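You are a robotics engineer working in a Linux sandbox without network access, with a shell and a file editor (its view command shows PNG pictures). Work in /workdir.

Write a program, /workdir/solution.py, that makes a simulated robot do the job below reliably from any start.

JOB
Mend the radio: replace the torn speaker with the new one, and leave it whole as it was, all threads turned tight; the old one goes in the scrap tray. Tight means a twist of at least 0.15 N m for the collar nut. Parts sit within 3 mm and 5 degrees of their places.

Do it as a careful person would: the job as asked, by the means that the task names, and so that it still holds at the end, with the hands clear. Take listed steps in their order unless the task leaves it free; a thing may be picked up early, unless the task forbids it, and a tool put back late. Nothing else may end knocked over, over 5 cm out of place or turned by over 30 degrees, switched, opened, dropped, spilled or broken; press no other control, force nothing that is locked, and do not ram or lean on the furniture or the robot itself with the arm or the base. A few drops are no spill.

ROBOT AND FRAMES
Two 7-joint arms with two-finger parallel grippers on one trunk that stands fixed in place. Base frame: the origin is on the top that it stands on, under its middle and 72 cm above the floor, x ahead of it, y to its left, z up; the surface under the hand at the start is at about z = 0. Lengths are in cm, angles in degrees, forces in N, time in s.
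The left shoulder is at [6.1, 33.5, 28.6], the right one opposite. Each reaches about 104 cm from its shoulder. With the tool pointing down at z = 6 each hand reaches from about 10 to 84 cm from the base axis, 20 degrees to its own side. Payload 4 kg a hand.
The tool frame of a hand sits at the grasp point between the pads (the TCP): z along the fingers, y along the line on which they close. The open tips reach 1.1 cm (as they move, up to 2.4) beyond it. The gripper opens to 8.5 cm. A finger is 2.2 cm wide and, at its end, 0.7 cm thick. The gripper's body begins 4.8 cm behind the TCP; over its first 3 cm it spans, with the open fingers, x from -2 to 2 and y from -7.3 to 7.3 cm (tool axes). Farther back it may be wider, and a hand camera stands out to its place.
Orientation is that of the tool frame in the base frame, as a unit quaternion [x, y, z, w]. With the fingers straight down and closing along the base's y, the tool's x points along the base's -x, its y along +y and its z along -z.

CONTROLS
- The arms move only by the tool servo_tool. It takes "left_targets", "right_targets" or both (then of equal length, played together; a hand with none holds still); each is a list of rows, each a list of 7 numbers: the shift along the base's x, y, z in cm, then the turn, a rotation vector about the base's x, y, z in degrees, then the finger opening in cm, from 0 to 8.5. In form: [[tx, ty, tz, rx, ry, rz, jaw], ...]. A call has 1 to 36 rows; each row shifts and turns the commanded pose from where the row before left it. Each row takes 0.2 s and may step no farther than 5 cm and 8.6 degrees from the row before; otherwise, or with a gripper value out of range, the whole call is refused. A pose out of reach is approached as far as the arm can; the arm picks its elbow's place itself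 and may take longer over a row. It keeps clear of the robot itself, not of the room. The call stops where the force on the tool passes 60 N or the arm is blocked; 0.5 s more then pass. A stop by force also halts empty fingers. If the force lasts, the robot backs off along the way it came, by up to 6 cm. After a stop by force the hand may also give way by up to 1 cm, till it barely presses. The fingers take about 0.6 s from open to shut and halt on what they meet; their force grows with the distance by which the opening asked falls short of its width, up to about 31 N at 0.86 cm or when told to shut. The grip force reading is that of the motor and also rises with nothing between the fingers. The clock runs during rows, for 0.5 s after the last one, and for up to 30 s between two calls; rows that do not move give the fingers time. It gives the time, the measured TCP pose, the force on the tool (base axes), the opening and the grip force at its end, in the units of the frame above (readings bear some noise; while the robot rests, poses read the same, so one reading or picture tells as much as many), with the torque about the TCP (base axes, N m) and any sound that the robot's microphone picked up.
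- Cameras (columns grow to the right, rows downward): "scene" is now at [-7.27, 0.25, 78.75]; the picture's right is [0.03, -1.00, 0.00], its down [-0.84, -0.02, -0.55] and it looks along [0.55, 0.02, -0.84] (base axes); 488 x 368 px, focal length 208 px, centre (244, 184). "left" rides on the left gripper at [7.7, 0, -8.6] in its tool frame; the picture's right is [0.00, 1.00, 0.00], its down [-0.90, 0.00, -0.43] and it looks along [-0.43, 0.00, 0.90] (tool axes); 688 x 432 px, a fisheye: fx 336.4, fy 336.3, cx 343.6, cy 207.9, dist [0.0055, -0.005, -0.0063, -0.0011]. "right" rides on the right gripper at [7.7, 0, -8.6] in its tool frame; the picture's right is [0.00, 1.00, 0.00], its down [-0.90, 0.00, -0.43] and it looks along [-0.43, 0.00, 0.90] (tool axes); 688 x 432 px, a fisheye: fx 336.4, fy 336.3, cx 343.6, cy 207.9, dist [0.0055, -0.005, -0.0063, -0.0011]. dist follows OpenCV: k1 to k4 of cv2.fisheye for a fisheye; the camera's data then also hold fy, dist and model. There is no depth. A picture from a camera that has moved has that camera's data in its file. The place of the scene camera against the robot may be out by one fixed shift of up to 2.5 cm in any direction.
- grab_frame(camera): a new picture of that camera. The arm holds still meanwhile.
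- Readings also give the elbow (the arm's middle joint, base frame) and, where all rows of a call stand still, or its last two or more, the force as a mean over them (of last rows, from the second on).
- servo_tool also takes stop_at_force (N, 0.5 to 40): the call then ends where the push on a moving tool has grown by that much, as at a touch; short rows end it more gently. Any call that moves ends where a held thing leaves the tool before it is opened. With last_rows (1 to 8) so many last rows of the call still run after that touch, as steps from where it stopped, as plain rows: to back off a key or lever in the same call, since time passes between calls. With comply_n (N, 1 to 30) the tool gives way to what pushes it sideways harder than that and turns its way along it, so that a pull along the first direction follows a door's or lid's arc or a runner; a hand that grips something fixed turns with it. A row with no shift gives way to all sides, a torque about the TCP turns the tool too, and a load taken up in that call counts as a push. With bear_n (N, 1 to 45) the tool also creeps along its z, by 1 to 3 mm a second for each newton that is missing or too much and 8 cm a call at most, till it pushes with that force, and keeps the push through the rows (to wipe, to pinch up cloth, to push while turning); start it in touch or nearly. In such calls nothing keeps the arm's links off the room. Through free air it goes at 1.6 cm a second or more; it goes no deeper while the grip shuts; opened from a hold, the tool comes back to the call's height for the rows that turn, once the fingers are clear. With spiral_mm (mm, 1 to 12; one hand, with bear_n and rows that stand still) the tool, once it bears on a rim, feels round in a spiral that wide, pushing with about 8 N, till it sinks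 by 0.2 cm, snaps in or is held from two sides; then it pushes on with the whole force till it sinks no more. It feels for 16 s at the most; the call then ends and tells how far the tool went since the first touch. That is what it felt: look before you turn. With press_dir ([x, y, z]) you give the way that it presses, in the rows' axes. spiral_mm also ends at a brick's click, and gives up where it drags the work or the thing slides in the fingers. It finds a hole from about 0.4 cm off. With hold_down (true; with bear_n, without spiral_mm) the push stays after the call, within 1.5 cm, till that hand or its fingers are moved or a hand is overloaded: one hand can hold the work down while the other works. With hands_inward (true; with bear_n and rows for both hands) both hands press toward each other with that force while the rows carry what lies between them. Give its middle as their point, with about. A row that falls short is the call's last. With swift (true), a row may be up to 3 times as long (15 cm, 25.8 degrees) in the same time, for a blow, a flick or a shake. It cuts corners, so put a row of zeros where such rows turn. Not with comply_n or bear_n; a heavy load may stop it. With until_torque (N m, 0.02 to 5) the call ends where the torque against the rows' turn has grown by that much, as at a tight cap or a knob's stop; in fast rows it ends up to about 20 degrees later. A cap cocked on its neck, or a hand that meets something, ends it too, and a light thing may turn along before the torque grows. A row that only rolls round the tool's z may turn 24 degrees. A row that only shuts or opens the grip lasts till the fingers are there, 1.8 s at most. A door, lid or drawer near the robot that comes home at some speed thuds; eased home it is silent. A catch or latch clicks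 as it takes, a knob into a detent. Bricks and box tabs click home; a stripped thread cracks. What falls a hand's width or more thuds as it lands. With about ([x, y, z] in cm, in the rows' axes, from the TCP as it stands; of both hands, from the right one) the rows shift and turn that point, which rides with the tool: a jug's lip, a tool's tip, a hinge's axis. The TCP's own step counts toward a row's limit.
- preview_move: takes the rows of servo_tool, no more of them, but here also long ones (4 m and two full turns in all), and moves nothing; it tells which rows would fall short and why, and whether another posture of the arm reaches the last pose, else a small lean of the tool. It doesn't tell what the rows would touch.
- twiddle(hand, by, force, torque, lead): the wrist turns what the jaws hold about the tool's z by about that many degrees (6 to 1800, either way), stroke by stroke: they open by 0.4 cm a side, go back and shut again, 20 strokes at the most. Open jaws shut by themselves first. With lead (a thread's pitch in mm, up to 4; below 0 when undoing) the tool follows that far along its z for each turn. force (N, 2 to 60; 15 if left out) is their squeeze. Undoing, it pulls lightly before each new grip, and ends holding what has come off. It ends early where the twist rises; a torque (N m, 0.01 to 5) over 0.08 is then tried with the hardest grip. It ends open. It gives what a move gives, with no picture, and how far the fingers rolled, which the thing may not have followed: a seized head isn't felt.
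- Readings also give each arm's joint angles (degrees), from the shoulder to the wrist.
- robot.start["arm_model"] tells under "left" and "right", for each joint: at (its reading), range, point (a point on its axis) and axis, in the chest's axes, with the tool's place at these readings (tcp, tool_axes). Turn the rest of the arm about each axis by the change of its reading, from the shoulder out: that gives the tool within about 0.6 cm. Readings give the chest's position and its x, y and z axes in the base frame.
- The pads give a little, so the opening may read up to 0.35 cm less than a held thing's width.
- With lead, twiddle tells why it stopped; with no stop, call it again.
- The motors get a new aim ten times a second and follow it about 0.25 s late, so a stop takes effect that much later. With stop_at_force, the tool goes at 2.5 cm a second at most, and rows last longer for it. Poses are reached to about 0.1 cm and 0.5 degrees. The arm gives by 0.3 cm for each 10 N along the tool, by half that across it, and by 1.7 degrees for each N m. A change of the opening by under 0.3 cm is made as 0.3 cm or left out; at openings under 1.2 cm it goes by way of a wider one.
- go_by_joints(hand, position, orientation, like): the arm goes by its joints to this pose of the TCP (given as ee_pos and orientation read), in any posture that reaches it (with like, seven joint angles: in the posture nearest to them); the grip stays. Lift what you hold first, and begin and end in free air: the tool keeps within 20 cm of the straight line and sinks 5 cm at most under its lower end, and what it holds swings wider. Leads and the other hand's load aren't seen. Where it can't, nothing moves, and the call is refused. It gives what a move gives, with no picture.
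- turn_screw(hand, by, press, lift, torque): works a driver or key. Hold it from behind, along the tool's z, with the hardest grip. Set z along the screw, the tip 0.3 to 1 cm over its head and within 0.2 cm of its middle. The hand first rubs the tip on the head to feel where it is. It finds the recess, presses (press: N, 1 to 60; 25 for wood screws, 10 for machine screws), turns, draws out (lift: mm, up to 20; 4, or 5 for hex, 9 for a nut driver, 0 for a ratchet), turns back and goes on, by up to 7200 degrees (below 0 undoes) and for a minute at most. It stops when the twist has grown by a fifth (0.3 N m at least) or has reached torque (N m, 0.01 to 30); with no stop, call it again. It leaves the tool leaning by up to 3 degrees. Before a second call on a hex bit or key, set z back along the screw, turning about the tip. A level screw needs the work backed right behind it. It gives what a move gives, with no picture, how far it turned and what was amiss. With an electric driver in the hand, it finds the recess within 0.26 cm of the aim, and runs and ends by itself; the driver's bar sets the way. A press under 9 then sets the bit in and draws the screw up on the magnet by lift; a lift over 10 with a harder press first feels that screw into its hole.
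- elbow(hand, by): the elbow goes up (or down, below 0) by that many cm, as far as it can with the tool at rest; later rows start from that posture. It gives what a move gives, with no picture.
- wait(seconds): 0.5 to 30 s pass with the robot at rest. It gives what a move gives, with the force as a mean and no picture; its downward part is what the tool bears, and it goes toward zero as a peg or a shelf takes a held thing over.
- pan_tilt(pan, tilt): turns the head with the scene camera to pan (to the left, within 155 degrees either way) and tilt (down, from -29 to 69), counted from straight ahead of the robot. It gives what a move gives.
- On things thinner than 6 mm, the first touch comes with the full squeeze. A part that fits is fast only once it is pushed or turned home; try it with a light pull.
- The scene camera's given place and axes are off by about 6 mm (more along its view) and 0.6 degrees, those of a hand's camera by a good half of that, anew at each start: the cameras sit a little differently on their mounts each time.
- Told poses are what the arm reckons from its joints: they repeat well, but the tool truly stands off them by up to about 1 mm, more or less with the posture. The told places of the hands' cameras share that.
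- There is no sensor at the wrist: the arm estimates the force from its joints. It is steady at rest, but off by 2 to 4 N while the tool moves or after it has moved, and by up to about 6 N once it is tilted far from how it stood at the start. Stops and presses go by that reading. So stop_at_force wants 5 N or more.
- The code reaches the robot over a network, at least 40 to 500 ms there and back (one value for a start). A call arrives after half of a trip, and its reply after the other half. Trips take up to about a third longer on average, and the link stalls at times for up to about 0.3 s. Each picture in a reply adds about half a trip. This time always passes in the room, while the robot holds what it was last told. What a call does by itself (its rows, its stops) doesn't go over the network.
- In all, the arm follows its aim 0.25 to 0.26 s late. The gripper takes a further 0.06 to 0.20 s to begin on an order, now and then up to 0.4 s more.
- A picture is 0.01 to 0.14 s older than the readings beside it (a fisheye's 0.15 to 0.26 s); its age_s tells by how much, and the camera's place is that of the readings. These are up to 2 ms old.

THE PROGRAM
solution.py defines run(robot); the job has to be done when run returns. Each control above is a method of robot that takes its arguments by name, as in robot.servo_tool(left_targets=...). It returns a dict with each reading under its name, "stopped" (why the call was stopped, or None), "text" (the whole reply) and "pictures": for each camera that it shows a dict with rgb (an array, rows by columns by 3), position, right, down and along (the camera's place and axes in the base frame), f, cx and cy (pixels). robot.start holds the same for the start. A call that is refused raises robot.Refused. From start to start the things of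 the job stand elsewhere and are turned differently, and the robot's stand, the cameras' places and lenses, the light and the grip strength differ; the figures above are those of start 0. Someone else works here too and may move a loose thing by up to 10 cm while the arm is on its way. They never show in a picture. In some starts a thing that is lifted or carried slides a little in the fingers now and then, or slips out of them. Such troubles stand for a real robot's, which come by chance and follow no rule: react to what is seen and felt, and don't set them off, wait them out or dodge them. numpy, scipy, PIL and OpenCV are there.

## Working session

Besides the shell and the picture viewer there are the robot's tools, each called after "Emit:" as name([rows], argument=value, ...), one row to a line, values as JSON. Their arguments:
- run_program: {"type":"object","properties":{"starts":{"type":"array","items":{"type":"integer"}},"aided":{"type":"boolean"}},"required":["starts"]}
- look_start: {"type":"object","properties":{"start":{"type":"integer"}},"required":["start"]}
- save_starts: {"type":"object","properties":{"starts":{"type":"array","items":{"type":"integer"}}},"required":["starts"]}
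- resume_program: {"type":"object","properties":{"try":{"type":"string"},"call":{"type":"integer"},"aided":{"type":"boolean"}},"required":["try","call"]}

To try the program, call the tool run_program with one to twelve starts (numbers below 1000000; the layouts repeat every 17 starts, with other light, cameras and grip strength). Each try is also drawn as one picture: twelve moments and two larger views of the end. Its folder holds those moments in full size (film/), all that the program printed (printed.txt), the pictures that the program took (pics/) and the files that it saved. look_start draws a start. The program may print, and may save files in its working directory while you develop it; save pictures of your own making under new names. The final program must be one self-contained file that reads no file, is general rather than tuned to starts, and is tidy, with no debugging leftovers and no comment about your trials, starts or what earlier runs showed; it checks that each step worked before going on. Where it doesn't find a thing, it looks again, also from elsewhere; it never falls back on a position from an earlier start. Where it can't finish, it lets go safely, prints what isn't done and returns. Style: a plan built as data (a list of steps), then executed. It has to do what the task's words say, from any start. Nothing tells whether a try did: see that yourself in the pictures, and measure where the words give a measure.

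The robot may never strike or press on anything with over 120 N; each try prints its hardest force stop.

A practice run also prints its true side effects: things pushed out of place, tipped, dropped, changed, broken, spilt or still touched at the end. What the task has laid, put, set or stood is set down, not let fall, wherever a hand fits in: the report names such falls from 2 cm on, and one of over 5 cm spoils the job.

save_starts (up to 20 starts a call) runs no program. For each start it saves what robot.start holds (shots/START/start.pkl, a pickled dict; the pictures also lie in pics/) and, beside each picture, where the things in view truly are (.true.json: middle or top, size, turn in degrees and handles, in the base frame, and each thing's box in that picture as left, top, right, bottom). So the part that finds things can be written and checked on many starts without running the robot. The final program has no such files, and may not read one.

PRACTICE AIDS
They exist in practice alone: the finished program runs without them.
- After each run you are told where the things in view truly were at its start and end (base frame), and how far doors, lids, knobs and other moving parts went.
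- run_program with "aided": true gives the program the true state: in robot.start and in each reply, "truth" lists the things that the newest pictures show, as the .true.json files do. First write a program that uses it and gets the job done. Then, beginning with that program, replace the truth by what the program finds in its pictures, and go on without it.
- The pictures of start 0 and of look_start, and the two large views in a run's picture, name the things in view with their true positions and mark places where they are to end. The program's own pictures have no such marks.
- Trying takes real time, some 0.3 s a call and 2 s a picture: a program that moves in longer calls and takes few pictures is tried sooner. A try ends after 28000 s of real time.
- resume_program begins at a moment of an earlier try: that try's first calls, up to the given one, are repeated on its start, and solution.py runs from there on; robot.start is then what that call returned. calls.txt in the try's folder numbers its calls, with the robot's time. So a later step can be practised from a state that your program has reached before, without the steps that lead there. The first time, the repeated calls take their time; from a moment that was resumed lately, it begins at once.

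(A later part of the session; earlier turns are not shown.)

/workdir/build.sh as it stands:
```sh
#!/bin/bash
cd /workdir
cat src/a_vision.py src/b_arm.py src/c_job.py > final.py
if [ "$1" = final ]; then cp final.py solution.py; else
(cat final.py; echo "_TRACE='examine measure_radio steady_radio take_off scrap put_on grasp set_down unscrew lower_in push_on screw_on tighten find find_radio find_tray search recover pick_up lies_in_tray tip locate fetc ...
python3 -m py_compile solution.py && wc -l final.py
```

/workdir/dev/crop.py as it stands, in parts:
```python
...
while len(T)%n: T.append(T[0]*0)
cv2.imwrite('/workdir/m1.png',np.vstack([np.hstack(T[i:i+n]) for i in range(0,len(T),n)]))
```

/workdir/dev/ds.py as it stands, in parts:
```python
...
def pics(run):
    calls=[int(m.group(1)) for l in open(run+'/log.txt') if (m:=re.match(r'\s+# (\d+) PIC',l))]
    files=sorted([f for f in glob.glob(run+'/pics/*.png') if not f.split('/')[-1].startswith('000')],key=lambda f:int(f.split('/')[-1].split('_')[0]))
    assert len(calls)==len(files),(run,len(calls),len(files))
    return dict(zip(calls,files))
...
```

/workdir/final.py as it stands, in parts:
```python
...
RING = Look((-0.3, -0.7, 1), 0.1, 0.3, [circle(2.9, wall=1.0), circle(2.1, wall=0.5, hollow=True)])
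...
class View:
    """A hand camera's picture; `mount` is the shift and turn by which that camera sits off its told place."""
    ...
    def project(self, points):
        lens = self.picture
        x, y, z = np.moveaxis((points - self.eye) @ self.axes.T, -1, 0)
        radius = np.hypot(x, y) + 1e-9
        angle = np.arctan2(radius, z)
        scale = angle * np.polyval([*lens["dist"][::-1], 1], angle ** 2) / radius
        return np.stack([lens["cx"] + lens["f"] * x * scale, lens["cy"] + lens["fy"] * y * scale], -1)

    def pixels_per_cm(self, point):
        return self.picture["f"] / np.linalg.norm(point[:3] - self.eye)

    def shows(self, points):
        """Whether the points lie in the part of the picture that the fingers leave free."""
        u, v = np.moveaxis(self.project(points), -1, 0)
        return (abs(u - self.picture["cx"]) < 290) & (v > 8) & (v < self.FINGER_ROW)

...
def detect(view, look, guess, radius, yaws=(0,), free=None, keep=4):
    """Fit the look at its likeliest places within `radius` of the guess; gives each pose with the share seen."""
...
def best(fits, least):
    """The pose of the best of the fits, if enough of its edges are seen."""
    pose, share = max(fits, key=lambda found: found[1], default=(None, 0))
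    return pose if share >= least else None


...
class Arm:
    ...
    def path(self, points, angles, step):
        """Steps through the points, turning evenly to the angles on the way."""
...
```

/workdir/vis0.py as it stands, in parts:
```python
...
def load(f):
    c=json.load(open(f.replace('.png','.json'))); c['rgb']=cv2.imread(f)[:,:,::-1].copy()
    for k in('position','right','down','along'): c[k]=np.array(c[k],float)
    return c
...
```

```bash
cd /workdir && ./build.sh final && cmp solution.py runs/031_start100/solution.py && echo same; ls runs/031_start100/pics | head -5; cat > dev/hidden.py <<'EOF'
import sys,glob,json,numpy as np,cv2
sys.path.insert(0,'/workdir')
from final import *
from PIL import Image
tiles=[]
for d in sorted(glob.glob(f'/workdir/runs/{sys.argv[1]}_start*')):
    pick=None
    for f in sorted(glob.glob(d+'/pics/*.png')):
        if 'scene' in f: continue
        j=json.load(open(f[:-4]+'.json')); j['rgb']=np.array(Image.open(f).convert('RGB'))
        j.setdefault('fy',j.get('f'))
        v=View(j,np.zeros(6)); c=np.array([42.2,20.9,5.6])
        if not v.shows(c) or np.linalg.norm(v.eye-c)>24: continue
        pose,share=best([(r,r[1]) for r in detect(v,RING,np.r_[c,0,0,0],1.0,keep=1)],0.3) or (None,0)
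        if share>0.3: pick=(f,v,c)
    f,v,c=pick; u,w=v.project(c); r=int(6*v.pixels_per_cm(c))
    im=cv2.getRectSubPix(v.picture['rgb'],(2*r,2*r),(float(u),float(w))); im=cv2.resize(im,(250,250),interpolation=cv2.INTER_CUBIC)
    cv2.putText(im,d.split('start')[-1]+' '+f.split('/')[-1][:-4],(3,15),0,0.5,(255,255,0),1); tiles.append(im)
while len(tiles)%5: tiles.append(np.zeros_like(tiles[0]))
Image.fromarray(np.vstack([np.hstack(tiles[i:i+5]) for i in range(0,len(tiles),5)])).save('/workdir/m1.png')
EOF
python3 dev/hidden.py 031
```

```text
1239 final.py
same
000_left.json
000_left.png
000_right.json
000_right.png
000_scene.json
```

View /workdir/m1.png

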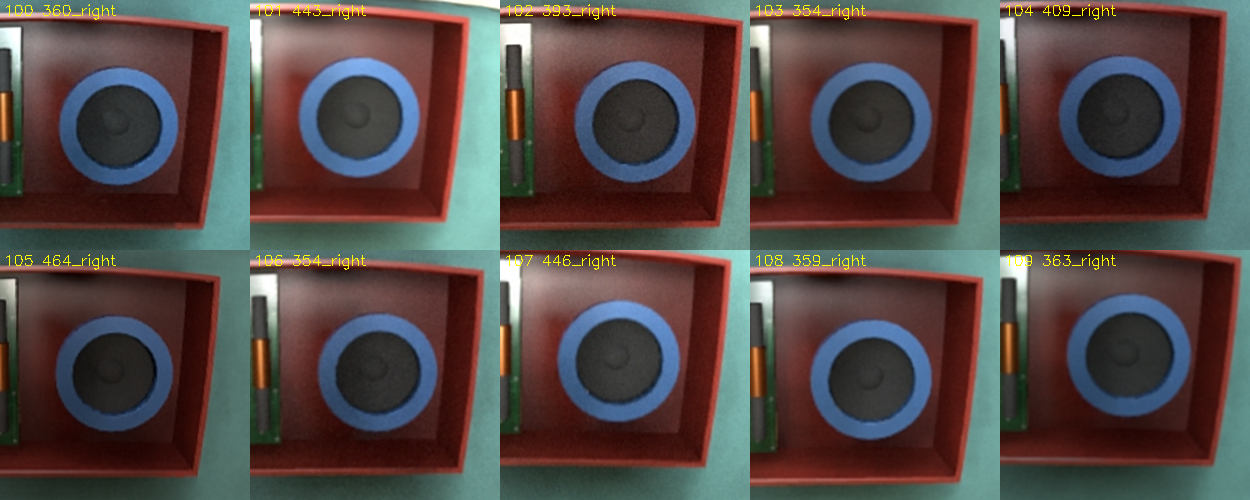

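Emit:
run_program(starts=[110,111,112,113,114,115,116,117,118,119,120,121], aided=false)

```text
start 110: the program ran to its end; ended at 1029 s after 514 calls; force stops 0; side effects: none; picture: runs/034_start110/film.png
truly, at the start (base frame, cm): new speaker middle [41.8, 31.0, 2.7], turned -151.0 degrees; radio front middle [42.0, 17.0, 6.5], turned -90.0 degrees; collar nut middle [39.4, 11.4, 6.8], turned -90.0 degrees; radio knob middle [39.4, 11.4, 8.6], turned -90.0 degrees; collar nut middle [44.6, 11.4, 6.8], turned -90.0 degrees; radio knob middle [44.6, 11.4, 8.6], turned -90.0 degrees; scrap tray top [46.5, -13.0, 1.6], turned -90.0 degrees; radio case middle [42.4, 17.0, 5.1], turned -90.0 degrees; scrap tray middle [46.5, -13.0, 2.6], turned -90.0 degrees; teal work mat middle [38.0, 17.0, 0.6], turned -90.0 degrees; glue tube middle [63.0, 45.0, 4.2], turned -90.0 degrees; radio leaflet middle [66.9, 15.4, 13.3], turned -91.0 degrees; paste jar middle [63.0, 54.0, 3.6], turned -90.0 degrees; flux bottle middle [73.5, 42.7, 4.7], turned -90.0 degrees; supplies mat middle [68.0, 49.5, 0.6], turned -90.0 degrees
truly, at the end (base frame, cm): radio front middle [42.2, 16.8, 6.5], turned -90.0 degrees; collar nut middle [39.6, 11.2, 6.8], turned 47.0 degrees; radio knob middle [39.6, 11.2, 8.6], turned -91.0 degrees; collar nut middle [44.8, 11.2, 6.8], turned 47.0 degrees; radio knob middle [44.8, 11.2, 8.6], turned -91.0 degrees; torn speaker middle [46.6, -13.1, 3.1], turned -95.0 degrees; scrap tray top [46.5, -13.0, 1.6], turned -90.0 degrees; scrap tray middle [46.5, -13.0, 2.6], turned -90.0 degrees; blue cloth middle [27.3, 66.9, 2.1], its own corners [[34.6, 75.7, 0.1], [23.8, 73.7, 0.1], [21.6, 57.8, 0.1], [39.1, 67.4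, 1.5]], 22% lying open; glue tube middle [63.0, 45.0, 4.2], turned -90.0 degrees; paste jar middle [63.0, 54.0, 3.6], turned -90.0 degrees; radio case middle [42.6, 16.8, 5.1], turned -90.0 degrees; supplies mat middle [68.0, 49.5, 0.6], turned -90.0 degrees; teal work mat middle [38.0, 17.0, 0.6], turned -90.0 degrees; contact spray can middle [73.5, 56.3, 6.2], turned -90.0 degrees; solder tube middle [73.5, 49.5, 4.7], turned -90.0 degrees
The radio is mended.

start 111: the program ran to its end; ended at 1003 s after 496 calls; force stops 0; side effects: none; picture: runs/034_start111/film.png
truly, at the start (base frame, cm): new speaker middle [46.1, 31.1, 2.7], turned 157.0 degrees; radio front middle [42.0, 17.0, 6.5], turned -90.0 degrees; collar nut middle [39.4, 11.4, 6.8], turned -90.0 degrees; radio knob middle [39.4, 11.4, 8.6], turned -90.0 degrees; collar nut middle [44.6, 11.4, 6.8], turned -90.0 degrees; radio knob middle [44.6, 11.4, 8.6], turned -90.0 degrees; scrap tray top [46.5, -13.0, 1.6], turned -90.0 degrees; scrap tray middle [46.5, -13.0, 2.6], turned -90.0 degrees; glue tube middle [63.0, 45.0, 4.2], turned -90.0 degrees; radio case middle [42.4, 17.0, 5.1], turned -90.0 degrees; paste jar middle [63.0, 54.0, 3.6], turned -90.0 degrees; teal work mat middle [38.0, 17.0, 0.6], turned -90.0 degrees; supplies mat middle [68.0, 49.5, 0.6], turned -90.0 degrees; flux bottle middle [73.5, 42.7, 4.7], turned -90.0 degrees; solder tube middle [73.5, 49.5, 4.7], turned -90.0 degrees; contact spray can middle [73.5, 56.3, 6.2], turned -90.0 degrees
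truly, at the end (base frame, cm): radio front middle [42.0, 16.9, 6.5], turned -91.0 degrees; collar nut middle [39.3, 11.3, 6.8], turned 45.0 degrees; radio knob middle [39.3, 11.3, 8.6], turned -91.0 degrees; collar nut middle [44.5, 11.2, 6.8], turned 44.0 degrees; radio knob middle [44.5, 11.2, 8.6], turned -91.0 degrees; torn speaker middle [46.6, -13.1, 3.1], turned -91.0 degrees; scrap tray top [46.5, -13.0, 1.6], turned -90.0 degrees; scrap tray middle [46.5, -13.0, 2.6], turned -90.0 degrees; blue cloth middle [27.3, 66.9, 2.1], its own corners [[34.6, 75.7, 0.1], [23.8, 73.7, 0.1], [21.6, 57.8, 0.1], [39.1, 67.4, 1.5]], 22% lying open; glue tube middle [63.0, 45.0, 4.2], turned -90.0 degrees; paste jar middle [63.0, 54.0, 3.6], turned -90.0 degrees; radio case middle [42.4, 16.8, 5.1], turned -91.0 degrees; supplies mat middle [68.0, 49.5, 0.6], turned -90.0 degrees; teal work mat middle [38.0, 17.0, 0.6], turned -90.0 degrees; contact spray can middle [73.5, 56.3, 6.2], turned -90.0 degrees; solder tube middle [73.5, 49.5, 4.7], turned -90.0 degrees
The radio is mended.

start 112: the program ran to its end; ended at 957 s after 505 calls; force stops 0; side effects: none; picture: runs/034_start112/film.png
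truly, at the start (base frame, cm): new speaker middle [51.0, 30.5, 2.7], turned -165.0 degrees; radio front middle [42.0, 17.0, 6.5], turned -90.0 degrees; collar nut middle [39.4, 11.4, 6.8], turned -90.0 degrees; radio knob middle [39.4, 11.4, 8.6], turned -90.0 degrees; collar nut middle [44.6, 11.4, 6.8], turned -90.0 degrees; radio knob middle [44.6, 11.4, 8.6], turned -90.0 degrees; scrap tray top [46.5, -13.0, 1.6], turned -90.0 degrees; glue tube middle [63.0, 45.0, 4.2], turned -90.0 degrees; scrap tray middle [46.5, -13.0, 2.6], turned -90.0 degrees; paste jar middle [63.0, 54.0, 3.6], turned -90.0 degrees; radio case middle [42.4, 17.0, 5.1], turned -90.0 degrees; flux bottle middle [73.5, 42.7, 4.7], turned -90.0 degrees; solder tube middle [73.5, 49.5, 4.7], turned -90.0 degrees; teal work mat middle [38.0, 17.0, 0.6], turned -90.0 degrees; supplies mat middle [68.0, 49.5, 0.6], turned -90.0 degrees; contact spray can middle [73.5, 56.3, 6.2], turned -90.0 degrees
truly, at the end (base frame, cm): radio front middle [42.2, 16.8, 6.5], turned -90.0 degrees; collar nut middle [39.5, 11.2, 6.8], turned 43.0 degrees; radio knob middle [39.5, 11.2, 8.6], turned -90.0 degrees; collar nut middle [44.7, 11.2, 6.8], turned 46.0 degrees; radio knob middle [44.7, 11.2, 8.6], turned -91.0 degrees; torn speaker middle [46.7, -13.0, 3.1], turned -91.0 degrees; scrap tray top [46.5, -13.0, 1.6], turned -90.0 degrees; scrap tray middle [46.5, -13.0, 2.6], turned -90.0 degrees; blue cloth middle [27.3, 66.9, 2.1], its own corners [[34.6, 75.7, 0.1], [23.8, 73.7, 0.1], [21.6, 57.8, 0.1], [39.1, 67.4, 1.5]], 22% lying open; glue tube middle [63.0, 45.0, 4.2], turned -90.0 degrees; paste jar middle [63.0, 54.0, 3.6], turned -90.0 degrees; radio case middle [42.5, 16.8, 5.1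], turned -90.0 degrees; supplies mat middle [68.0, 49.5, 0.6], turned -90.0 degrees; teal work mat middle [38.0, 17.0, 0.6], turned -90.0 degrees; contact spray can middle [73.5, 56.3, 6.2], turned -90.0 degrees; solder tube middle [73.5, 49.5, 4.7], turned -90.0 degrees
The radio is mended.

start 113: the program ran to its end; ended at 1060 s after 547 calls; force stops 0; side effects: none; picture: runs/034_start113/film.png
truly, at the start (base frame, cm): new speaker middle [48.9, 32.3, 2.7], turned -99.0 degrees; radio front middle [42.0, 17.0, 6.5], turned -90.0 degrees; collar nut middle [39.4, 11.4, 6.8], turned -90.0 degrees; radio knob middle [39.4, 11.4, 8.6], turned -90.0 degrees; collar nut middle [44.6, 11.4, 6.8], turned -90.0 degrees; radio knob middle [44.6, 11.4, 8.6], turned -90.0 degrees; scrap tray top [46.5, -13.0, 1.6], turned -90.0 degrees; scrap tray middle [46.5, -13.0, 2.6], turned -90.0 degrees; radio case middle [42.4, 17.0, 5.1], turned -90.0 degrees; teal work mat middle [38.0, 17.0, 0.6], turned -90.0 degrees; glue tube middle [63.0, 45.0, 4.2], turned -90.0 degrees; paste jar middle [63.0, 54.0, 3.6], turned -90.0 degrees; radio leaflet middle [66.9, 15.6, 13.3], turned -89.0 degrees; supplies mat middle [68.0, 49.5, 0.6], turned -90.0 degrees; flux bottle middle [73.5, 42.7, 4.7], turned -90.0 degrees; blue cloth middle [27.3, 66.9, 2.1], its own corners [[34.6, 75.7, 0.1], [23.8, 73.7, 0.1], [21.6, 57.8, 0.1], [39.1, 67.4, 1.5]], 22% lying open
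truly, at the end (base frame, cm): radio front middle [42.2, 16.9, 6.5], turned -91.0 degrees; collar nut middle [39.4, 11.4, 6.8], turned 44.0 degrees; radio knob middle [39.4, 11.4, 8.6], turned -90.0 degrees; collar nut middle [44.6, 11.3, 6.8], turned 45.0 degrees; radio knob middle [44.6, 11.3, 8.6], turned -91.0 degrees; torn speaker middle [46.2, -13.0, 3.1], turned -165.0 degrees; scrap tray top [46.5, -13.0, 1.6], turned -90.0 degrees; scrap tray middle [46.5, -13.0, 2.6], turned -90.0 degrees; blue cloth middle [27.3, 66.9, 2.1], its own corners [[34.6, 75.7, 0.1], [23.8, 73.7, 0.1], [21.6, 57.8, 0.1], [39.1, 67.4, 1.5]], 22% lying open; glue tube middle [63.0, 45.0, 4.2], turned -90.0 degrees; paste jar middle [63.0, 54.0, 3.6], turned -90.0 degrees; radio case middle [42.4, 16.9, 5.1], turned -91.0 degrees; supplies mat middle [68.0, 49.5, 0.6], turned -90.0 degrees; teal work mat middle [38.0, 17.0, 0.6], turned -90.0 degrees; contact spray can middle [73.5, 56.3, 6.2], turned -90.0 degrees; solder tube middle [73.5, 49.5, 4.7], turned -90.0 degrees
scrap torn speaker: the torn speaker slipped out
The radio is mended.

start 114: the program ran to its end; ended at 1206 s after 809 calls; force stops 0; side effects: none; picture: runs/034_start114/film.png
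truly, at the start (base frame, cm): new speaker middle [43.8, 32.3, 2.7], turned -100.0 degrees; radio front middle [42.0, 17.0, 6.5], turned -90.0 degrees; collar nut middle [39.4, 11.4, 6.8], turned -90.0 degrees; radio knob middle [39.4, 11.4, 8.6], turned -90.0 degrees; collar nut middle [44.6, 11.4, 6.8], turned -90.0 degrees; radio knob middle [44.6, 11.4, 8.6], turned -90.0 degrees; scrap tray top [46.5, -13.0, 1.6], turned -90.0 degrees; scrap tray middle [46.5, -13.0, 2.6], turned -90.0 degrees; glue tube middle [63.0, 45.0, 4.2], turned -90.0 degrees; paste jar middle [63.0, 54.0, 3.6], turned -90.0 degrees; radio case middle [42.4, 17.0, 5.1], turned -90.0 degrees; supplies mat middle [68.0, 49.5, 0.6], turned -90.0 degrees; solder tube middle [73.5, 49.5, 4.7], turned -90.0 degrees; flux bottle middle [73.5, 42.7, 4.7], turned -90.0 degrees; blue cloth middle [27.3, 66.9, 2.1], its own corners [[34.6, 75.7, 0.1], [23.8, 73.7, 0.1], [21.6, 57.8, 0.1], [39.1, 67.4, 1.5]], 22% lying open; contact spray can middle [73.5, 56.3, 6.2], turned -90.0 degrees
truly, at the end (base frame, cm): radio front middle [42.2, 16.8, 6.5], turned -90.0 degrees; collar nut middle [20.0, -6.7, 1.3], turned -59.0 degrees; radio knob middle [30.5, 10.0, 2.2], turned -90.0 degrees; collar nut middle [36.1, -1.1, 1.8], turned 59.0 degrees; radio knob middle [41.9, 1.4, 2.2], turned -91.0 degrees; torn speaker middle [46.5, -13.1, 3.1], turned -90.0 degrees; scrap tray top [46.5, -13.0, 1.6], turned -90.0 degrees; scrap tray middle [46.5, -13.0, 2.6], turned -90.0 degrees; blue cloth middle [27.3, 66.9, 2.1], its own corners [[34.6, 75.7, 0.1], [23.8, 73.7, 0.1], [21.6, 57.8, 0.1], [39.1, 67.4, 1.5]], 22% lying open; glue tube middle [63.0, 45.0, 4.2], turned -90.0 degrees; paste jar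 middle [63.0, 54.0, 3.6], turned -90.0 degrees; radio case middle [42.6, 16.8, 5.1], turned -90.0 degrees; supplies mat middle [68.0, 49.5, 0.6], turned -90.0 degrees; teal work mat middle [38.0, 17.0, 0.6], turned -90.0 degrees; contact spray can middle [73.5, 56.3, 6.2], turned -90.0 degrees; solder tube middle [73.5, 49.5, 4.7], turned -90.0 degrees
put on near nut: the near nut slipped out
put on near nut: the near nut slipped out
put on near nut: the fingers ran into something at the near nut
put on near nut: the fingers ran into something at the near nut
put on near nut: the fingers ran into something at the near nut
put on near nut: the fingers ran into something at the near nut
put on near nut: the fingers ran into something at the near nut
put on near nut: the fingers ran into something at the near nut
put on near nut: the near nut is nowhere to be seen
put on near nut: the near nut is nowhere to be seen
put on near nut: the near nut is nowhere to be seen
put on near nut: the fingers ran into something at the near nut
Not done: put on near nut; put on far nut; put on near knob; put on far knob; clear hands.

start 115: the program ran to its end; ended at 1036 s after 514 calls; force stops 0; side effects: none; picture: runs/034_start115/film.png
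truly, at the start (base frame, cm): new speaker middle [49.3, 35.2, 2.7], turned -4.0 degrees; radio front middle [42.0, 17.0, 6.5], turned -90.0 degrees; collar nut middle [39.4, 11.4, 6.8], turned -90.0 degrees; radio knob middle [39.4, 11.4, 8.6], turned -90.0 degrees; collar nut middle [44.6, 11.4, 6.8], turned -90.0 degrees; radio knob middle [44.6, 11.4, 8.6], turned -90.0 degrees; scrap tray top [46.5, -13.0, 1.6], turned -90.0 degrees; radio case middle [42.4, 17.0, 5.1], turned -90.0 degrees; teal work mat middle [38.0, 17.0, 0.6], turned -90.0 degrees; glue tube middle [63.0, 45.0, 4.2], turned -90.0 degrees; radio leaflet middle [66.5, 16.1, 13.3], turned -89.0 degrees; scrap tray middle [46.5, -13.0, 2.6], turned -90.0 degrees; paste jar middle [63.0, 54.0, 3.6], turned -90.0 degrees; flux bottle middle [73.5, 42.7, 4.7], turned -90.0 degrees; supplies mat middle [68.0, 49.5, 0.6], turned -90.0 degrees; solder tube middle [73.5, 49.5, 4.7], turned -90.0 degrees
truly, at the end (base frame, cm): radio front middle [42.3, 16.8, 6.5], turned -90.0 degrees; collar nut middle [39.6, 11.2, 6.8], turned 32.0 degrees; radio knob middle [39.6, 11.2, 8.6], turned -90.0 degrees; collar nut middle [44.8, 11.2, 6.8], turned 48.0 degrees; radio knob middle [44.8, 11.2, 8.6], turned -91.0 degrees; torn speaker middle [46.5, -13.0, 3.1], turned -90.0 degrees; scrap tray top [46.5, -13.0, 1.6], turned -90.0 degrees; scrap tray middle [46.5, -13.0, 2.6], turned -90.0 degrees; blue cloth middle [27.3, 66.9, 2.1], its own corners [[34.6, 75.7, 0.1], [23.8, 73.7, 0.1], [21.6, 57.8, 0.1], [39.1, 67.4, 1.5]], 22% lying open; glue tube middle [63.0, 45.0, 4.2], turned -90.0 degrees; paste jar middle [63.0, 54.0, 3.6], turned -90.0 degrees; radio case middle [42.6, 16.8, 5.1], turned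 -90.0 degrees; supplies mat middle [68.0, 49.5, 0.6], turned -90.0 degrees; teal work mat middle [38.0, 17.0, 0.6], turned -90.0 degrees; contact spray can middle [73.5, 56.3, 6.2], turned -90.0 degrees; solder tube middle [73.5, 49.5, 4.7], turned -90.0 degrees
The radio is mended.

start 116: the program ran to its end; ended at 1000 s after 543 calls; force stops 0; side effects: none; picture: runs/034_start116/film.png
truly, at the start (base frame, cm): new speaker middle [39.5, 36.7, 2.7], turned -78.0 degrees; radio front middle [42.0, 17.0, 6.5], turned -90.0 degrees; collar nut middle [39.4, 11.4, 6.8], turned -90.0 degrees; radio knob middle [39.4, 11.4, 8.6], turned -90.0 degrees; collar nut middle [44.6, 11.4, 6.8], turned -90.0 degrees; radio knob middle [44.6, 11.4, 8.6], turned -90.0 degrees; scrap tray top [46.5, -13.0, 1.6], turned -90.0 degrees; glue tube middle [63.0, 45.0, 4.2], turned -90.0 degrees; paste jar middle [63.0, 54.0, 3.6], turned -90.0 degrees; scrap tray middle [46.5, -13.0, 2.6], turned -90.0 degrees; flux bottle middle [73.5, 42.7, 4.7], turned -90.0 degrees; radio case middle [42.4, 17.0, 5.1], turned -90.0 degrees; supplies mat middle [68.0, 49.5, 0.6], turned -90.0 degrees; radio leaflet middle [67.5, 17.0, 13.3], turned -90.0 degrees; solder tube middle [73.5, 49.5, 4.7], turned -90.0 degrees; contact spray can middle [73.5, 56.3, 6.2], turned -90.0 degrees
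truly, at the end (base frame, cm): radio front middle [41.8, 16.8, 6.5], turned -92.0 degrees; collar nut middle [38.9, 11.3, 6.8], turned 43.0 degrees; radio knob middle [38.9, 11.3, 8.6], turned -90.0 degrees; collar nut middle [44.1, 11.1, 6.8], turned 44.0 degrees; radio knob middle [44.1, 11.1, 8.6], turned -92.0 degrees; torn speaker middle [46.5, -13.0, 3.1], turned -90.0 degrees; scrap tray top [46.5, -13.0, 1.6], turned -90.0 degrees; scrap tray middle [46.5, -13.0, 2.6], turned -90.0 degrees; blue cloth middle [27.3, 66.9, 2.1], its own corners [[34.6, 75.7, 0.1], [23.8, 73.7, 0.1], [21.6, 57.8, 0.1], [39.1, 67.4, 1.5]], 22% lying open; glue tube middle [63.0, 45.0, 4.2], turned -90.0 degrees; paste jar middle [63.0, 54.0, 3.6], turned -90.0 degrees; radio case middle [42.1, 16.8, 5.1], turned -92.0 degrees; supplies mat middle [68.0, 49.5, 0.6], turned -90.0 degrees; teal work mat middle [38.0, 17.0, 0.6], turned -90.0 degrees; contact spray can middle [73.5, 56.3, 6.2], turned -90.0 degrees; solder tube middle [73.5, 49.5, 4.7], turned -90.0 degrees
put on front: the front slipped out
The radio is mended.

start 117: the program ran to its end; ended at 1241 s after 506 calls; force stops 0; side effects: none; picture: runs/034_start117/film.png
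truly, at the start (base frame, cm): new speaker middle [52.7, 31.6, 2.7], turned 48.0 degrees; radio front middle [42.0, 17.0, 6.5], turned -90.0 degrees; collar nut middle [39.4, 11.4, 6.8], turned -90.0 degrees; radio knob middle [39.4, 11.4, 8.6], turned -90.0 degrees; collar nut middle [44.6, 11.4, 6.8], turned -90.0 degrees; radio knob middle [44.6, 11.4, 8.6], turned -90.0 degrees; scrap tray top [46.5, -13.0, 1.6], turned -90.0 degrees; glue tube middle [63.0, 45.0, 4.2], turned -90.0 degrees; paste jar middle [63.0, 54.0, 3.6], turned -90.0 degrees; radio leaflet middle [67.5, 17.0, 13.3], turned -90.0 degrees; flux bottle middle [73.5, 42.7, 4.7], turned -90.0 degrees; supplies mat middle [68.0, 49.5, 0.6], turned -90.0 degrees; solder tube middle [73.5, 49.5, 4.7], turned -90.0 degrees; radio case middle [42.4, 17.0, 5.1], turned -90.0 degrees; scrap tray middle [46.5, -13.0, 2.6], turned -90.0 degrees; teal work mat middle [38.0, 17.0, 0.6], turned -90.0 degrees
truly, at the end (base frame, cm): radio front middle [42.2, 16.8, 6.5], turned -90.0 degrees; collar nut middle [39.5, 11.2, 6.8], turned 45.0 degrees; radio knob middle [39.5, 11.2, 8.6], turned -91.0 degrees; collar nut middle [44.7, 11.2, 6.8], turned 45.0 degrees; radio knob middle [44.7, 11.2, 8.6], turned -91.0 degrees; torn speaker middle [46.6, -13.0, 3.1], turned -90.0 degrees; scrap tray top [46.5, -13.0, 1.6], turned -90.0 degrees; scrap tray middle [46.5, -13.0, 2.6], turned -90.0 degrees; blue cloth middle [27.3, 66.9, 2.1], its own corners [[34.6, 75.7, 0.1], [23.8, 73.7, 0.1], [21.6, 57.8, 0.1], [39.1, 67.4, 1.5]], 22% lying open; glue tube middle [63.0, 45.0, 4.2], turned -90.0 degrees; paste jar middle [63.0, 54.0, 3.6], turned -90.0 degrees; radio case middle [42.5, 16.8, 5.1], turned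 -90.0 degrees; supplies mat middle [68.0, 49.5, 0.6], turned -90.0 degrees; teal work mat middle [38.0, 17.0, 0.6], turned -90.0 degrees; contact spray can middle [73.5, 56.3, 6.2], turned -90.0 degrees; solder tube middle [73.5, 49.5, 4.7], turned -90.0 degrees
The radio is mended.

start 118: the program ran to its end; ended at 990 s after 520 calls; force stops 0; side effects: none; picture: runs/034_start118/film.png
truly, at the start (base frame, cm): new speaker middle [52.3, 24.0, 2.7], turned -3.0 degrees; radio front middle [42.0, 17.0, 6.5], turned -90.0 degrees; collar nut middle [39.4, 11.4, 6.8], turned -90.0 degrees; radio knob middle [39.4, 11.4, 8.6], turned -90.0 degrees; collar nut middle [44.6, 11.4, 6.8], turned -90.0 degrees; radio knob middle [44.6, 11.4, 8.6], turned -90.0 degrees; scrap tray top [46.5, -13.0, 1.6], turned -90.0 degrees; glue tube middle [63.0, 45.0, 4.2], turned -90.0 degrees; paste jar middle [63.0, 54.0, 3.6], turned -90.0 degrees; radio leaflet middle [67.5, 17.0, 13.3], turned -90.0 degrees; flux bottle middle [73.5, 42.7, 4.7], turned -90.0 degrees; solder tube middle [73.5, 49.5, 4.7], turned -90.0 degrees; supplies mat middle [68.0, 49.5, 0.6], turned -90.0 degrees; scrap tray middle [46.5, -13.0, 2.6], turned -90.0 degrees; contact spray can middle [73.5, 56.3, 6.2], turned -90.0 degrees; radio case middle [42.4, 17.0, 5.1], turned -90.0 degrees
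truly, at the end (base frame, cm): radio front middle [42.1, 16.9, 6.5], turned -91.0 degrees; collar nut middle [39.4, 11.3, 6.8], turned 32.0 degrees; radio knob middle [39.4, 11.3, 8.6], turned -91.0 degrees; collar nut middle [44.6, 11.2, 6.8], turned 55.0 degrees; radio knob middle [44.6, 11.2, 8.6], turned -91.0 degrees; torn speaker middle [46.5, -12.9, 3.1], turned -91.0 degrees; scrap tray top [46.5, -13.0, 1.6], turned -90.0 degrees; scrap tray middle [46.5, -13.0, 2.6], turned -90.0 degrees; blue cloth middle [27.3, 66.9, 2.1], its own corners [[34.6, 75.7, 0.1], [23.8, 73.7, 0.1], [21.6, 57.8, 0.1], [39.1, 67.4, 1.5]], 22% lying open; glue tube middle [63.0, 45.0, 4.2], turned -90.0 degrees; paste jar middle [63.0, 54.0, 3.6], turned -90.0 degrees; radio case middle [42.5, 16.9, 5.1], turned -91.0 degrees; teal work mat middle [38.0, 17.0, 0.6], turned -90.0 degrees; supplies mat middle [68.0, 49.5, 0.6], turned -90.0 degrees; contact spray can middle [73.5, 56.3, 6.2], turned -90.0 degrees; solder tube middle [73.5, 49.5, 4.7], turned -90.0 degrees
put on front: the fingers missed the front
The radio is mended.

start 119: the program ran to its end; ended at 1028 s after 527 calls; force stops 0; side effects: none; picture: runs/034_start119/film.png
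truly, at the start (base frame, cm): new speaker middle [40.8, 31.8, 2.7], turned -94.0 degrees; radio front middle [42.0, 17.0, 6.5], turned -90.0 degrees; collar nut middle [39.4, 11.4, 6.8], turned -90.0 degrees; radio knob middle [39.4, 11.4, 8.6], turned -90.0 degrees; collar nut middle [44.6, 11.4, 6.8], turned -90.0 degrees; radio knob middle [44.6, 11.4, 8.6], turned -90.0 degrees; scrap tray top [46.5, -13.0, 1.6], turned -90.0 degrees; scrap tray middle [46.5, -13.0, 2.6], turned -90.0 degrees; glue tube middle [63.0, 45.0, 4.2], turned -90.0 degrees; paste jar middle [63.0, 54.0, 3.6], turned -90.0 degrees; radio case middle [42.4, 17.0, 5.1], turned -90.0 degrees; radio leaflet middle [66.5, 12.2, 13.3], turned -91.0 degrees; teal work mat middle [38.0, 17.0, 0.6], turned -90.0 degrees; supplies mat middle [68.0, 49.5, 0.6], turned -90.0 degrees; blue cloth middle [27.3, 66.9, 2.1], its own corners [[34.6, 75.7, 0.1], [23.8, 73.7, 0.1], [21.6, 57.8, 0.1], [39.1, 67.4, 1.5]], 22% lying open; flux bottle middle [73.5, 42.7, 4.7], turned -90.0 degrees
truly, at the end (base frame, cm): radio front middle [42.2, 16.7, 6.5], turned -90.0 degrees; collar nut middle [39.5, 11.0, 6.8], turned 46.0 degrees; radio knob middle [39.5, 11.0, 8.6], turned -91.0 degrees; collar nut middle [44.7, 11.0, 6.8], turned 46.0 degrees; radio knob middle [44.7, 11.0, 8.6], turned -105.0 degrees; torn speaker middle [46.6, -13.1, 3.1], turned -91.0 degrees; scrap tray top [46.5, -13.1, 1.6], turned -90.0 degrees; scrap tray middle [46.5, -13.1, 2.6], turned -90.0 degrees; blue cloth middle [27.3, 66.9, 2.1], its own corners [[34.6, 75.7, 0.1], [23.8, 73.7, 0.1], [21.6, 57.8, 0.1], [39.1, 67.4, 1.5]], 22% lying open; glue tube middle [63.0, 45.0, 4.2], turned -90.0 degrees; paste jar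 middle [63.0, 54.0, 3.6], turned -90.0 degrees; radio case middle [42.5, 16.6, 5.1], turned -90.0 degrees; supplies mat middle [68.0, 49.5, 0.6], turned -90.0 degrees; teal work mat middle [38.0, 16.9, 0.6], turned -90.0 degrees; contact spray can middle [73.5, 56.3, 6.2], turned -90.0 degrees; solder tube middle [73.5, 49.5, 4.7], turned -90.0 degrees
put on far knob: the fingers missed the far knob
The radio is mended.

start 120: the program ran to its end; ended at 1093 s after 518 calls; force stops 0; side effects: none; picture: runs/034_start120/film.png
truly, at the start (base frame, cm): new speaker middle [53.4, 32.6, 2.7], turned -7.0 degrees; radio front middle [42.0, 17.0, 6.5], turned -90.0 degrees; collar nut middle [39.4, 11.4, 6.8], turned -90.0 degrees; radio knob middle [39.4, 11.4, 8.6], turned -90.0 degrees; collar nut middle [44.6, 11.4, 6.8], turned -90.0 degrees; radio knob middle [44.6, 11.4, 8.6], turned -90.0 degrees; scrap tray top [46.5, -13.0, 1.6], turned -90.0 degrees; glue tube middle [63.0, 45.0, 4.2], turned -90.0 degrees; scrap tray middle [46.5, -13.0, 2.6], turned -90.0 degrees; paste jar middle [63.0, 54.0, 3.6], turned -90.0 degrees; radio case middle [42.4, 17.0, 5.1], turned -90.0 degrees; teal work mat middle [38.0, 17.0, 0.6], turned -90.0 degrees; supplies mat middle [68.0, 49.5, 0.6], turned -90.0 degrees; solder tube middle [73.5, 49.5, 4.7], turned -90.0 degrees; flux bottle middle [73.5, 42.7, 4.7], turned -90.0 degrees; contact spray can middle [73.5, 56.3, 6.2], turned -90.0 degrees
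truly, at the end (base frame, cm): radio front middle [42.2, 16.8, 6.5], turned -90.0 degrees; collar nut middle [39.5, 11.3, 6.8], turned 46.0 degrees; radio knob middle [39.5, 11.3, 8.6], turned -92.0 degrees; collar nut middle [44.7, 11.2, 6.8], turned 44.0 degrees; radio knob middle [44.7, 11.2, 8.6], turned -91.0 degrees; torn speaker middle [46.5, -13.0, 3.1], turned -90.0 degrees; scrap tray top [46.5, -13.0, 1.6], turned -90.0 degrees; scrap tray middle [46.5, -13.0, 2.6], turned -90.0 degrees; blue cloth middle [27.3, 66.9, 2.1], its own corners [[34.6, 75.7, 0.1], [23.8, 73.7, 0.1], [21.6, 57.8, 0.1], [39.1, 67.4, 1.5]], 22% lying open; glue tube middle [63.0, 45.0, 4.2], turned -90.0 degrees; paste jar middle [63.0, 54.0, 3.6], turned -90.0 degrees; radio case middle [42.5, 16.8, 5.1], turned -91.0 degrees; supplies mat middle [68.0, 49.5, 0.6], turned -90.0 degrees; teal work mat middle [38.0, 17.0, 0.6], turned -90.0 degrees; contact spray can middle [73.5, 56.3, 6.2], turned -90.0 degrees; solder tube middle [73.5, 49.5, 4.7], turned -90.0 degrees
put on new speaker: the fingers missed the new speaker
The radio is mended.

start 121: the program ran to its end; ended at 1036 s after 508 calls; force stops 0; side effects: none; picture: runs/034_start121/film.png
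truly, at the start (base frame, cm): new speaker middle [49.0, 34.2, 2.7], turned -61.0 degrees; radio front middle [42.0, 17.0, 6.5], turned -90.0 degrees; collar nut middle [39.4, 11.4, 6.8], turned -90.0 degrees; radio knob middle [39.4, 11.4, 8.6], turned -90.0 degrees; collar nut middle [44.6, 11.4, 6.8], turned -90.0 degrees; radio knob middle [44.6, 11.4, 8.6], turned -90.0 degrees; scrap tray top [46.5, -13.0, 1.6], turned -90.0 degrees; glue tube middle [63.0, 45.0, 4.2], turned -90.0 degrees; paste jar middle [63.0, 54.0, 3.6], turned -90.0 degrees; supplies mat middle [68.0, 49.5, 0.6], turned -90.0 degrees; scrap tray middle [46.5, -13.0, 2.6], turned -90.0 degrees; flux bottle middle [73.5, 42.7, 4.7], turned -90.0 degrees; solder tube middle [73.5, 49.5, 4.7], turned -90.0 degrees; contact spray can middle [73.5, 56.3, 6.2], turned -90.0 degrees; radio case middle [42.4, 17.0, 5.1], turned -90.0 degrees; blue cloth middle [27.3, 66.9, 2.1], its own corners [[34.6, 75.7, 0.1], [23.8, 73.7, 0.1], [21.6, 57.8, 0.1], [39.1, 67.4, 1.5]], 22% lying open
truly, at the end (base frame, cm): radio front middle [42.3, 16.9, 6.5], turned -89.0 degrees; collar nut middle [39.8, 11.3, 6.8], turned 48.0 degrees; radio knob middle [39.8, 11.3, 8.6], turned -91.0 degrees; collar nut middle [45.0, 11.4, 6.8], turned 45.0 degrees; radio knob middle [45.0, 11.4, 8.6], turned -90.0 degrees; torn speaker middle [46.6, -13.1, 3.1], turned -90.0 degrees; scrap tray top [46.5, -13.0, 1.6], turned -90.0 degrees; scrap tray middle [46.5, -13.0, 2.6], turned -90.0 degrees; blue cloth middle [27.3, 66.9, 2.1], its own corners [[34.6, 75.7, 0.1], [23.8, 73.7, 0.1], [21.6, 57.8, 0.1], [39.1, 67.4, 1.5]], 22% lying open; glue tube middle [63.0, 45.0, 4.2], turned -90.0 degrees; paste jar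 middle [63.0, 54.0, 3.6], turned -90.0 degrees; radio case middle [42.6, 16.9, 5.1], turned -89.0 degrees; supplies mat middle [68.0, 49.5, 0.6], turned -90.0 degrees; teal work mat middle [38.0, 17.0, 0.6], turned -90.0 degrees; contact spray can middle [73.5, 56.3, 6.2], turned -90.0 degrees; solder tube middle [73.5, 49.5, 4.7], turned -90.0 degrees
The radio is mended.
```

```bash
cd /workdir; cat dev/crop.py; ls runs/034_start114/pics/*.png | awk -F/ '{print $NF}' | sed 's/.png//' | tr '\n' ' '; echo; ls runs/034_start119/pics/*.png | awk -F/ '{print $NF}' | sed 's/.png//' | tr '\n' ' '
```

```text
import sys; sys.path.insert(0,'/workdir/dev')
from ds import *
from a_vision import *
# crop.py run start x y z halfcm calls...
run=glob.glob(f'/workdir/runs/{int(sys.argv[1]):03d}_start{sys.argv[2]}*')[0]; P=pics(run)
c0=np.array(sys.argv[3:6],float); half=float(sys.argv[6]); T=[]; S=330
for c in sys.argv[7:]:
    v=View(load(P[int(c)]),np.zeros(6)); q=v.project(c0); k=S/2/(half*v.pixels_per_cm(c0))
    im=cv2.warpAffine(np.ascontiguousarray(v.picture['rgb'][:,:,::-1]),np.array([[-k,0,S/2+k*q[0]],[0,-k,S/2+k*q[1]]]),(S,S),flags=cv2.INTER_CUBIC)
    cv2.putText(im,c,(2,14),0,0.5,(0,255,255),1); T.append(im)
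n=min(4,len(T))
while len(T)%n: T.append(T[0]*0)
cv2.imwrite('/workdir/m1.png',np.vstack([np.hstack(T[i:i+n]) for i in range(0,len(T),n)]))
000_left 000_right 000_scene 007_right 014_right 017_right 019_right 025_left 028_left 030_left 033_left 038_right 040_right 045_left 050_right 071_right 073_right 091_right 094_right 160_right 162_right 225_right 231_right 247_right 252_left 268_left 274_right 276_right 295_right 297_right 299_right 301_right 303_right 305_right 311_left 313_left 322_left 330_left 333_left 335_left 344_left 354_left 358_right 360_right 369_right 377_right 381_left 385_right 387_right 405_right 407_right 409_right 411_right 413_right 415_right 417_right 432_right 434_right 436_right 438_right 440_right 442_right 456_right 458_right 460_right 462_right 464_right 466_right 468_right 478_right 480_right 482_right 484_right 486_right 488_right 490_right 492_right 494_right 496_right 498_right 500_right 503_right 505_right 507_right 509_right 511_right 513_right 515_right 517_right 519_right 521_right 523_right 525_right 527_right 529_right 531_right 533_right 535_right 537_right 539_right 541_right 550_right 552_right 554_right 556_right 558_right 560_right 562_right 571_right 573_right 575_right 577_right 579_right 581_right 583_right 592_right 594_right 596_right 598_right 600_right 602_right 604_right 613_right 615_right 617_right 619_right 621_right 623_right 625_right 633_right 635_right 637_right 640_right 642_right 644_right 646_right 648_right 650_right 652_right 654_right 656_right 658_right 660_right 662_right 664_right 666_right 668_right 670_right 672_right 674_right 676_right 678_right 680_right 682_right 684_right 687_right 689_right 691_right 693_right 695_right 697_right 699_right 701_right 703_right 705_right 707_right 709_right 711_right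 713_right 715_right 717_right 719_right 721_right 723_right 725_right 727_right 729_right 731_right 733_right 736_right 738_right 740_right 742_right 744_right 746_right 748_right 750_right 752_right 754_right 756_right 758_right 760_right 762_right 764_right 766_right 768_right 770_right 772_right 774_right 776_right 778_right 780_right 782_right 784_right 787_right 789_right 791_right 793_right 795_right 797_right 799_right 801_right 803_right 805_right 807_right 809_right 811_right 813_right 815_right 817_right 819_right 821_right 823_right 825_right 827_right 829_right 831_right 833_right 835_right 837_right 840_right 842_right 844_right 846_right 848_right 850_right 852_right 854_right 856_right 
000_left 000_right 000_scene 007_right 014_right 017_right 019_right 025_left 028_left 030_left 033_left 038_right 040_right 045_left 050_right 069_right 071_right 092_right 094_right 160_right 162_right 223_right 229_right 245_right 250_left 266_left 272_right 274_right 293_right 295_right 297_right 299_right 301_right 303_right 309_left 311_left 321_left 329_left 331_left 334_left 344_left 353_left 358_right 360_right 371_right 379_right 383_left 387_right 389_right 450_right 452_right 516_right 518_right 530_right 540_right 542_right 554_right 556_right 558_right 560_right 570_right 
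```

View /workdir/runs/034_start114/film.png

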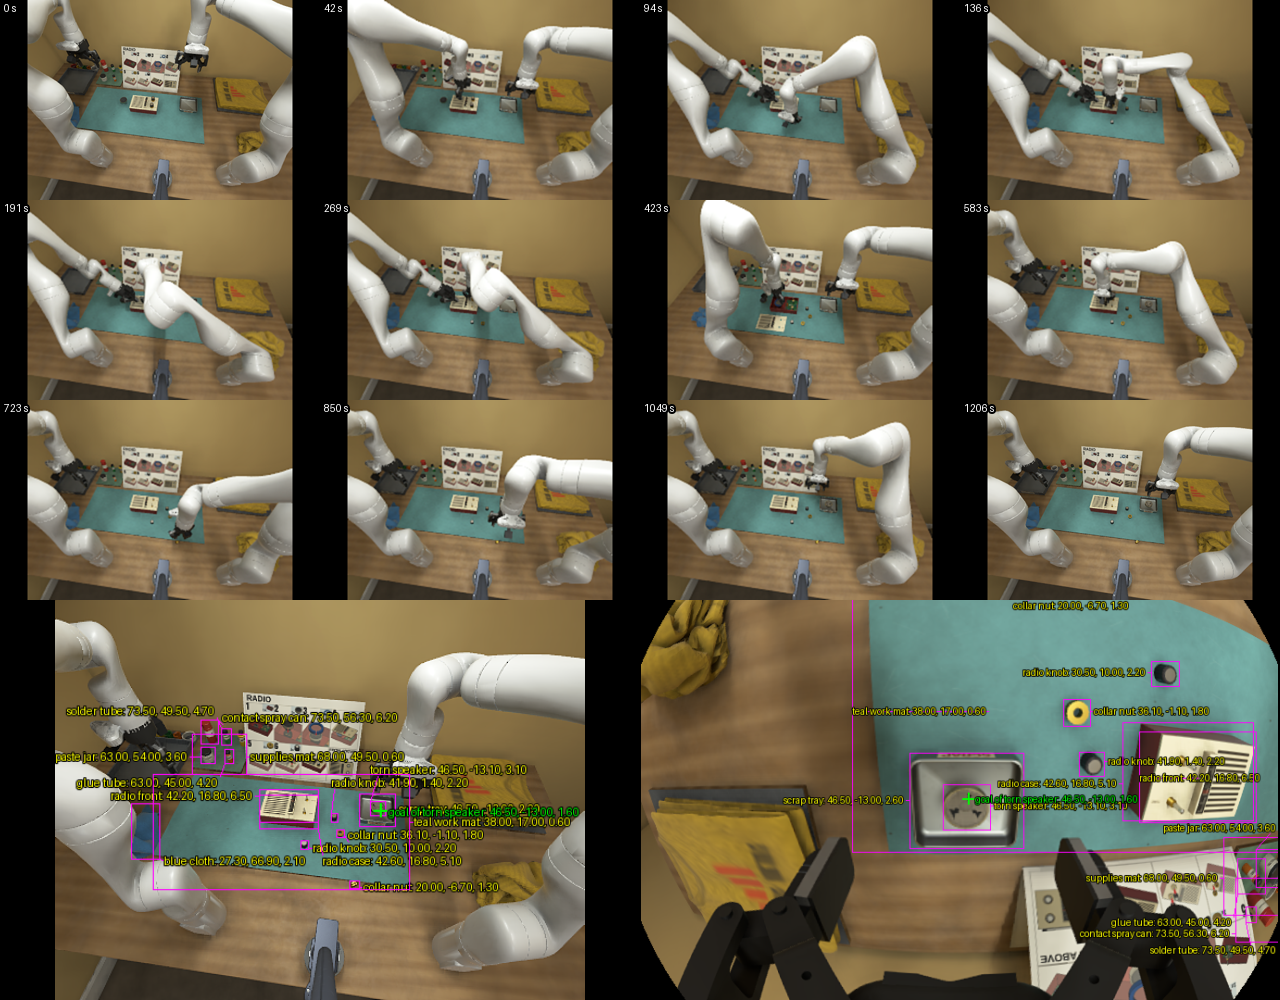

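```bash
cd /workdir && python3 dev/crop.py 34 114 21 -7 1.3 7 456 458 460 464 478 480 482 550 552 554 856 854 && cp m1.png m2.png && python3 dev/crop.py 34 114 33 0 1.3 12 387 405 407 409 432 434 436 442
```

```text
Traceback (most recent call last):
  File "/workdir/dev/crop.py", line 5, in <module>
    run=glob.glob(f'/workdir/runs/{int(sys.argv[1]):03d}_start{sys.argv[2]}*')[0]; P=pics(run)
                                                                                     ~~~~^^^^^
  File "/workdir/dev/ds.py", line 5, in pics
    calls=[int(m.group(1)) for l in open(run+'/log.txt') if (m:=re.match(r'\s+# (\d+) PIC',l))]
                                    ~~~~^^^^^^^^^^^^^^^^
FileNotFoundError: [Errno 2] No such file or directory: '/workdir/runs/034_start114/log.txt'
```

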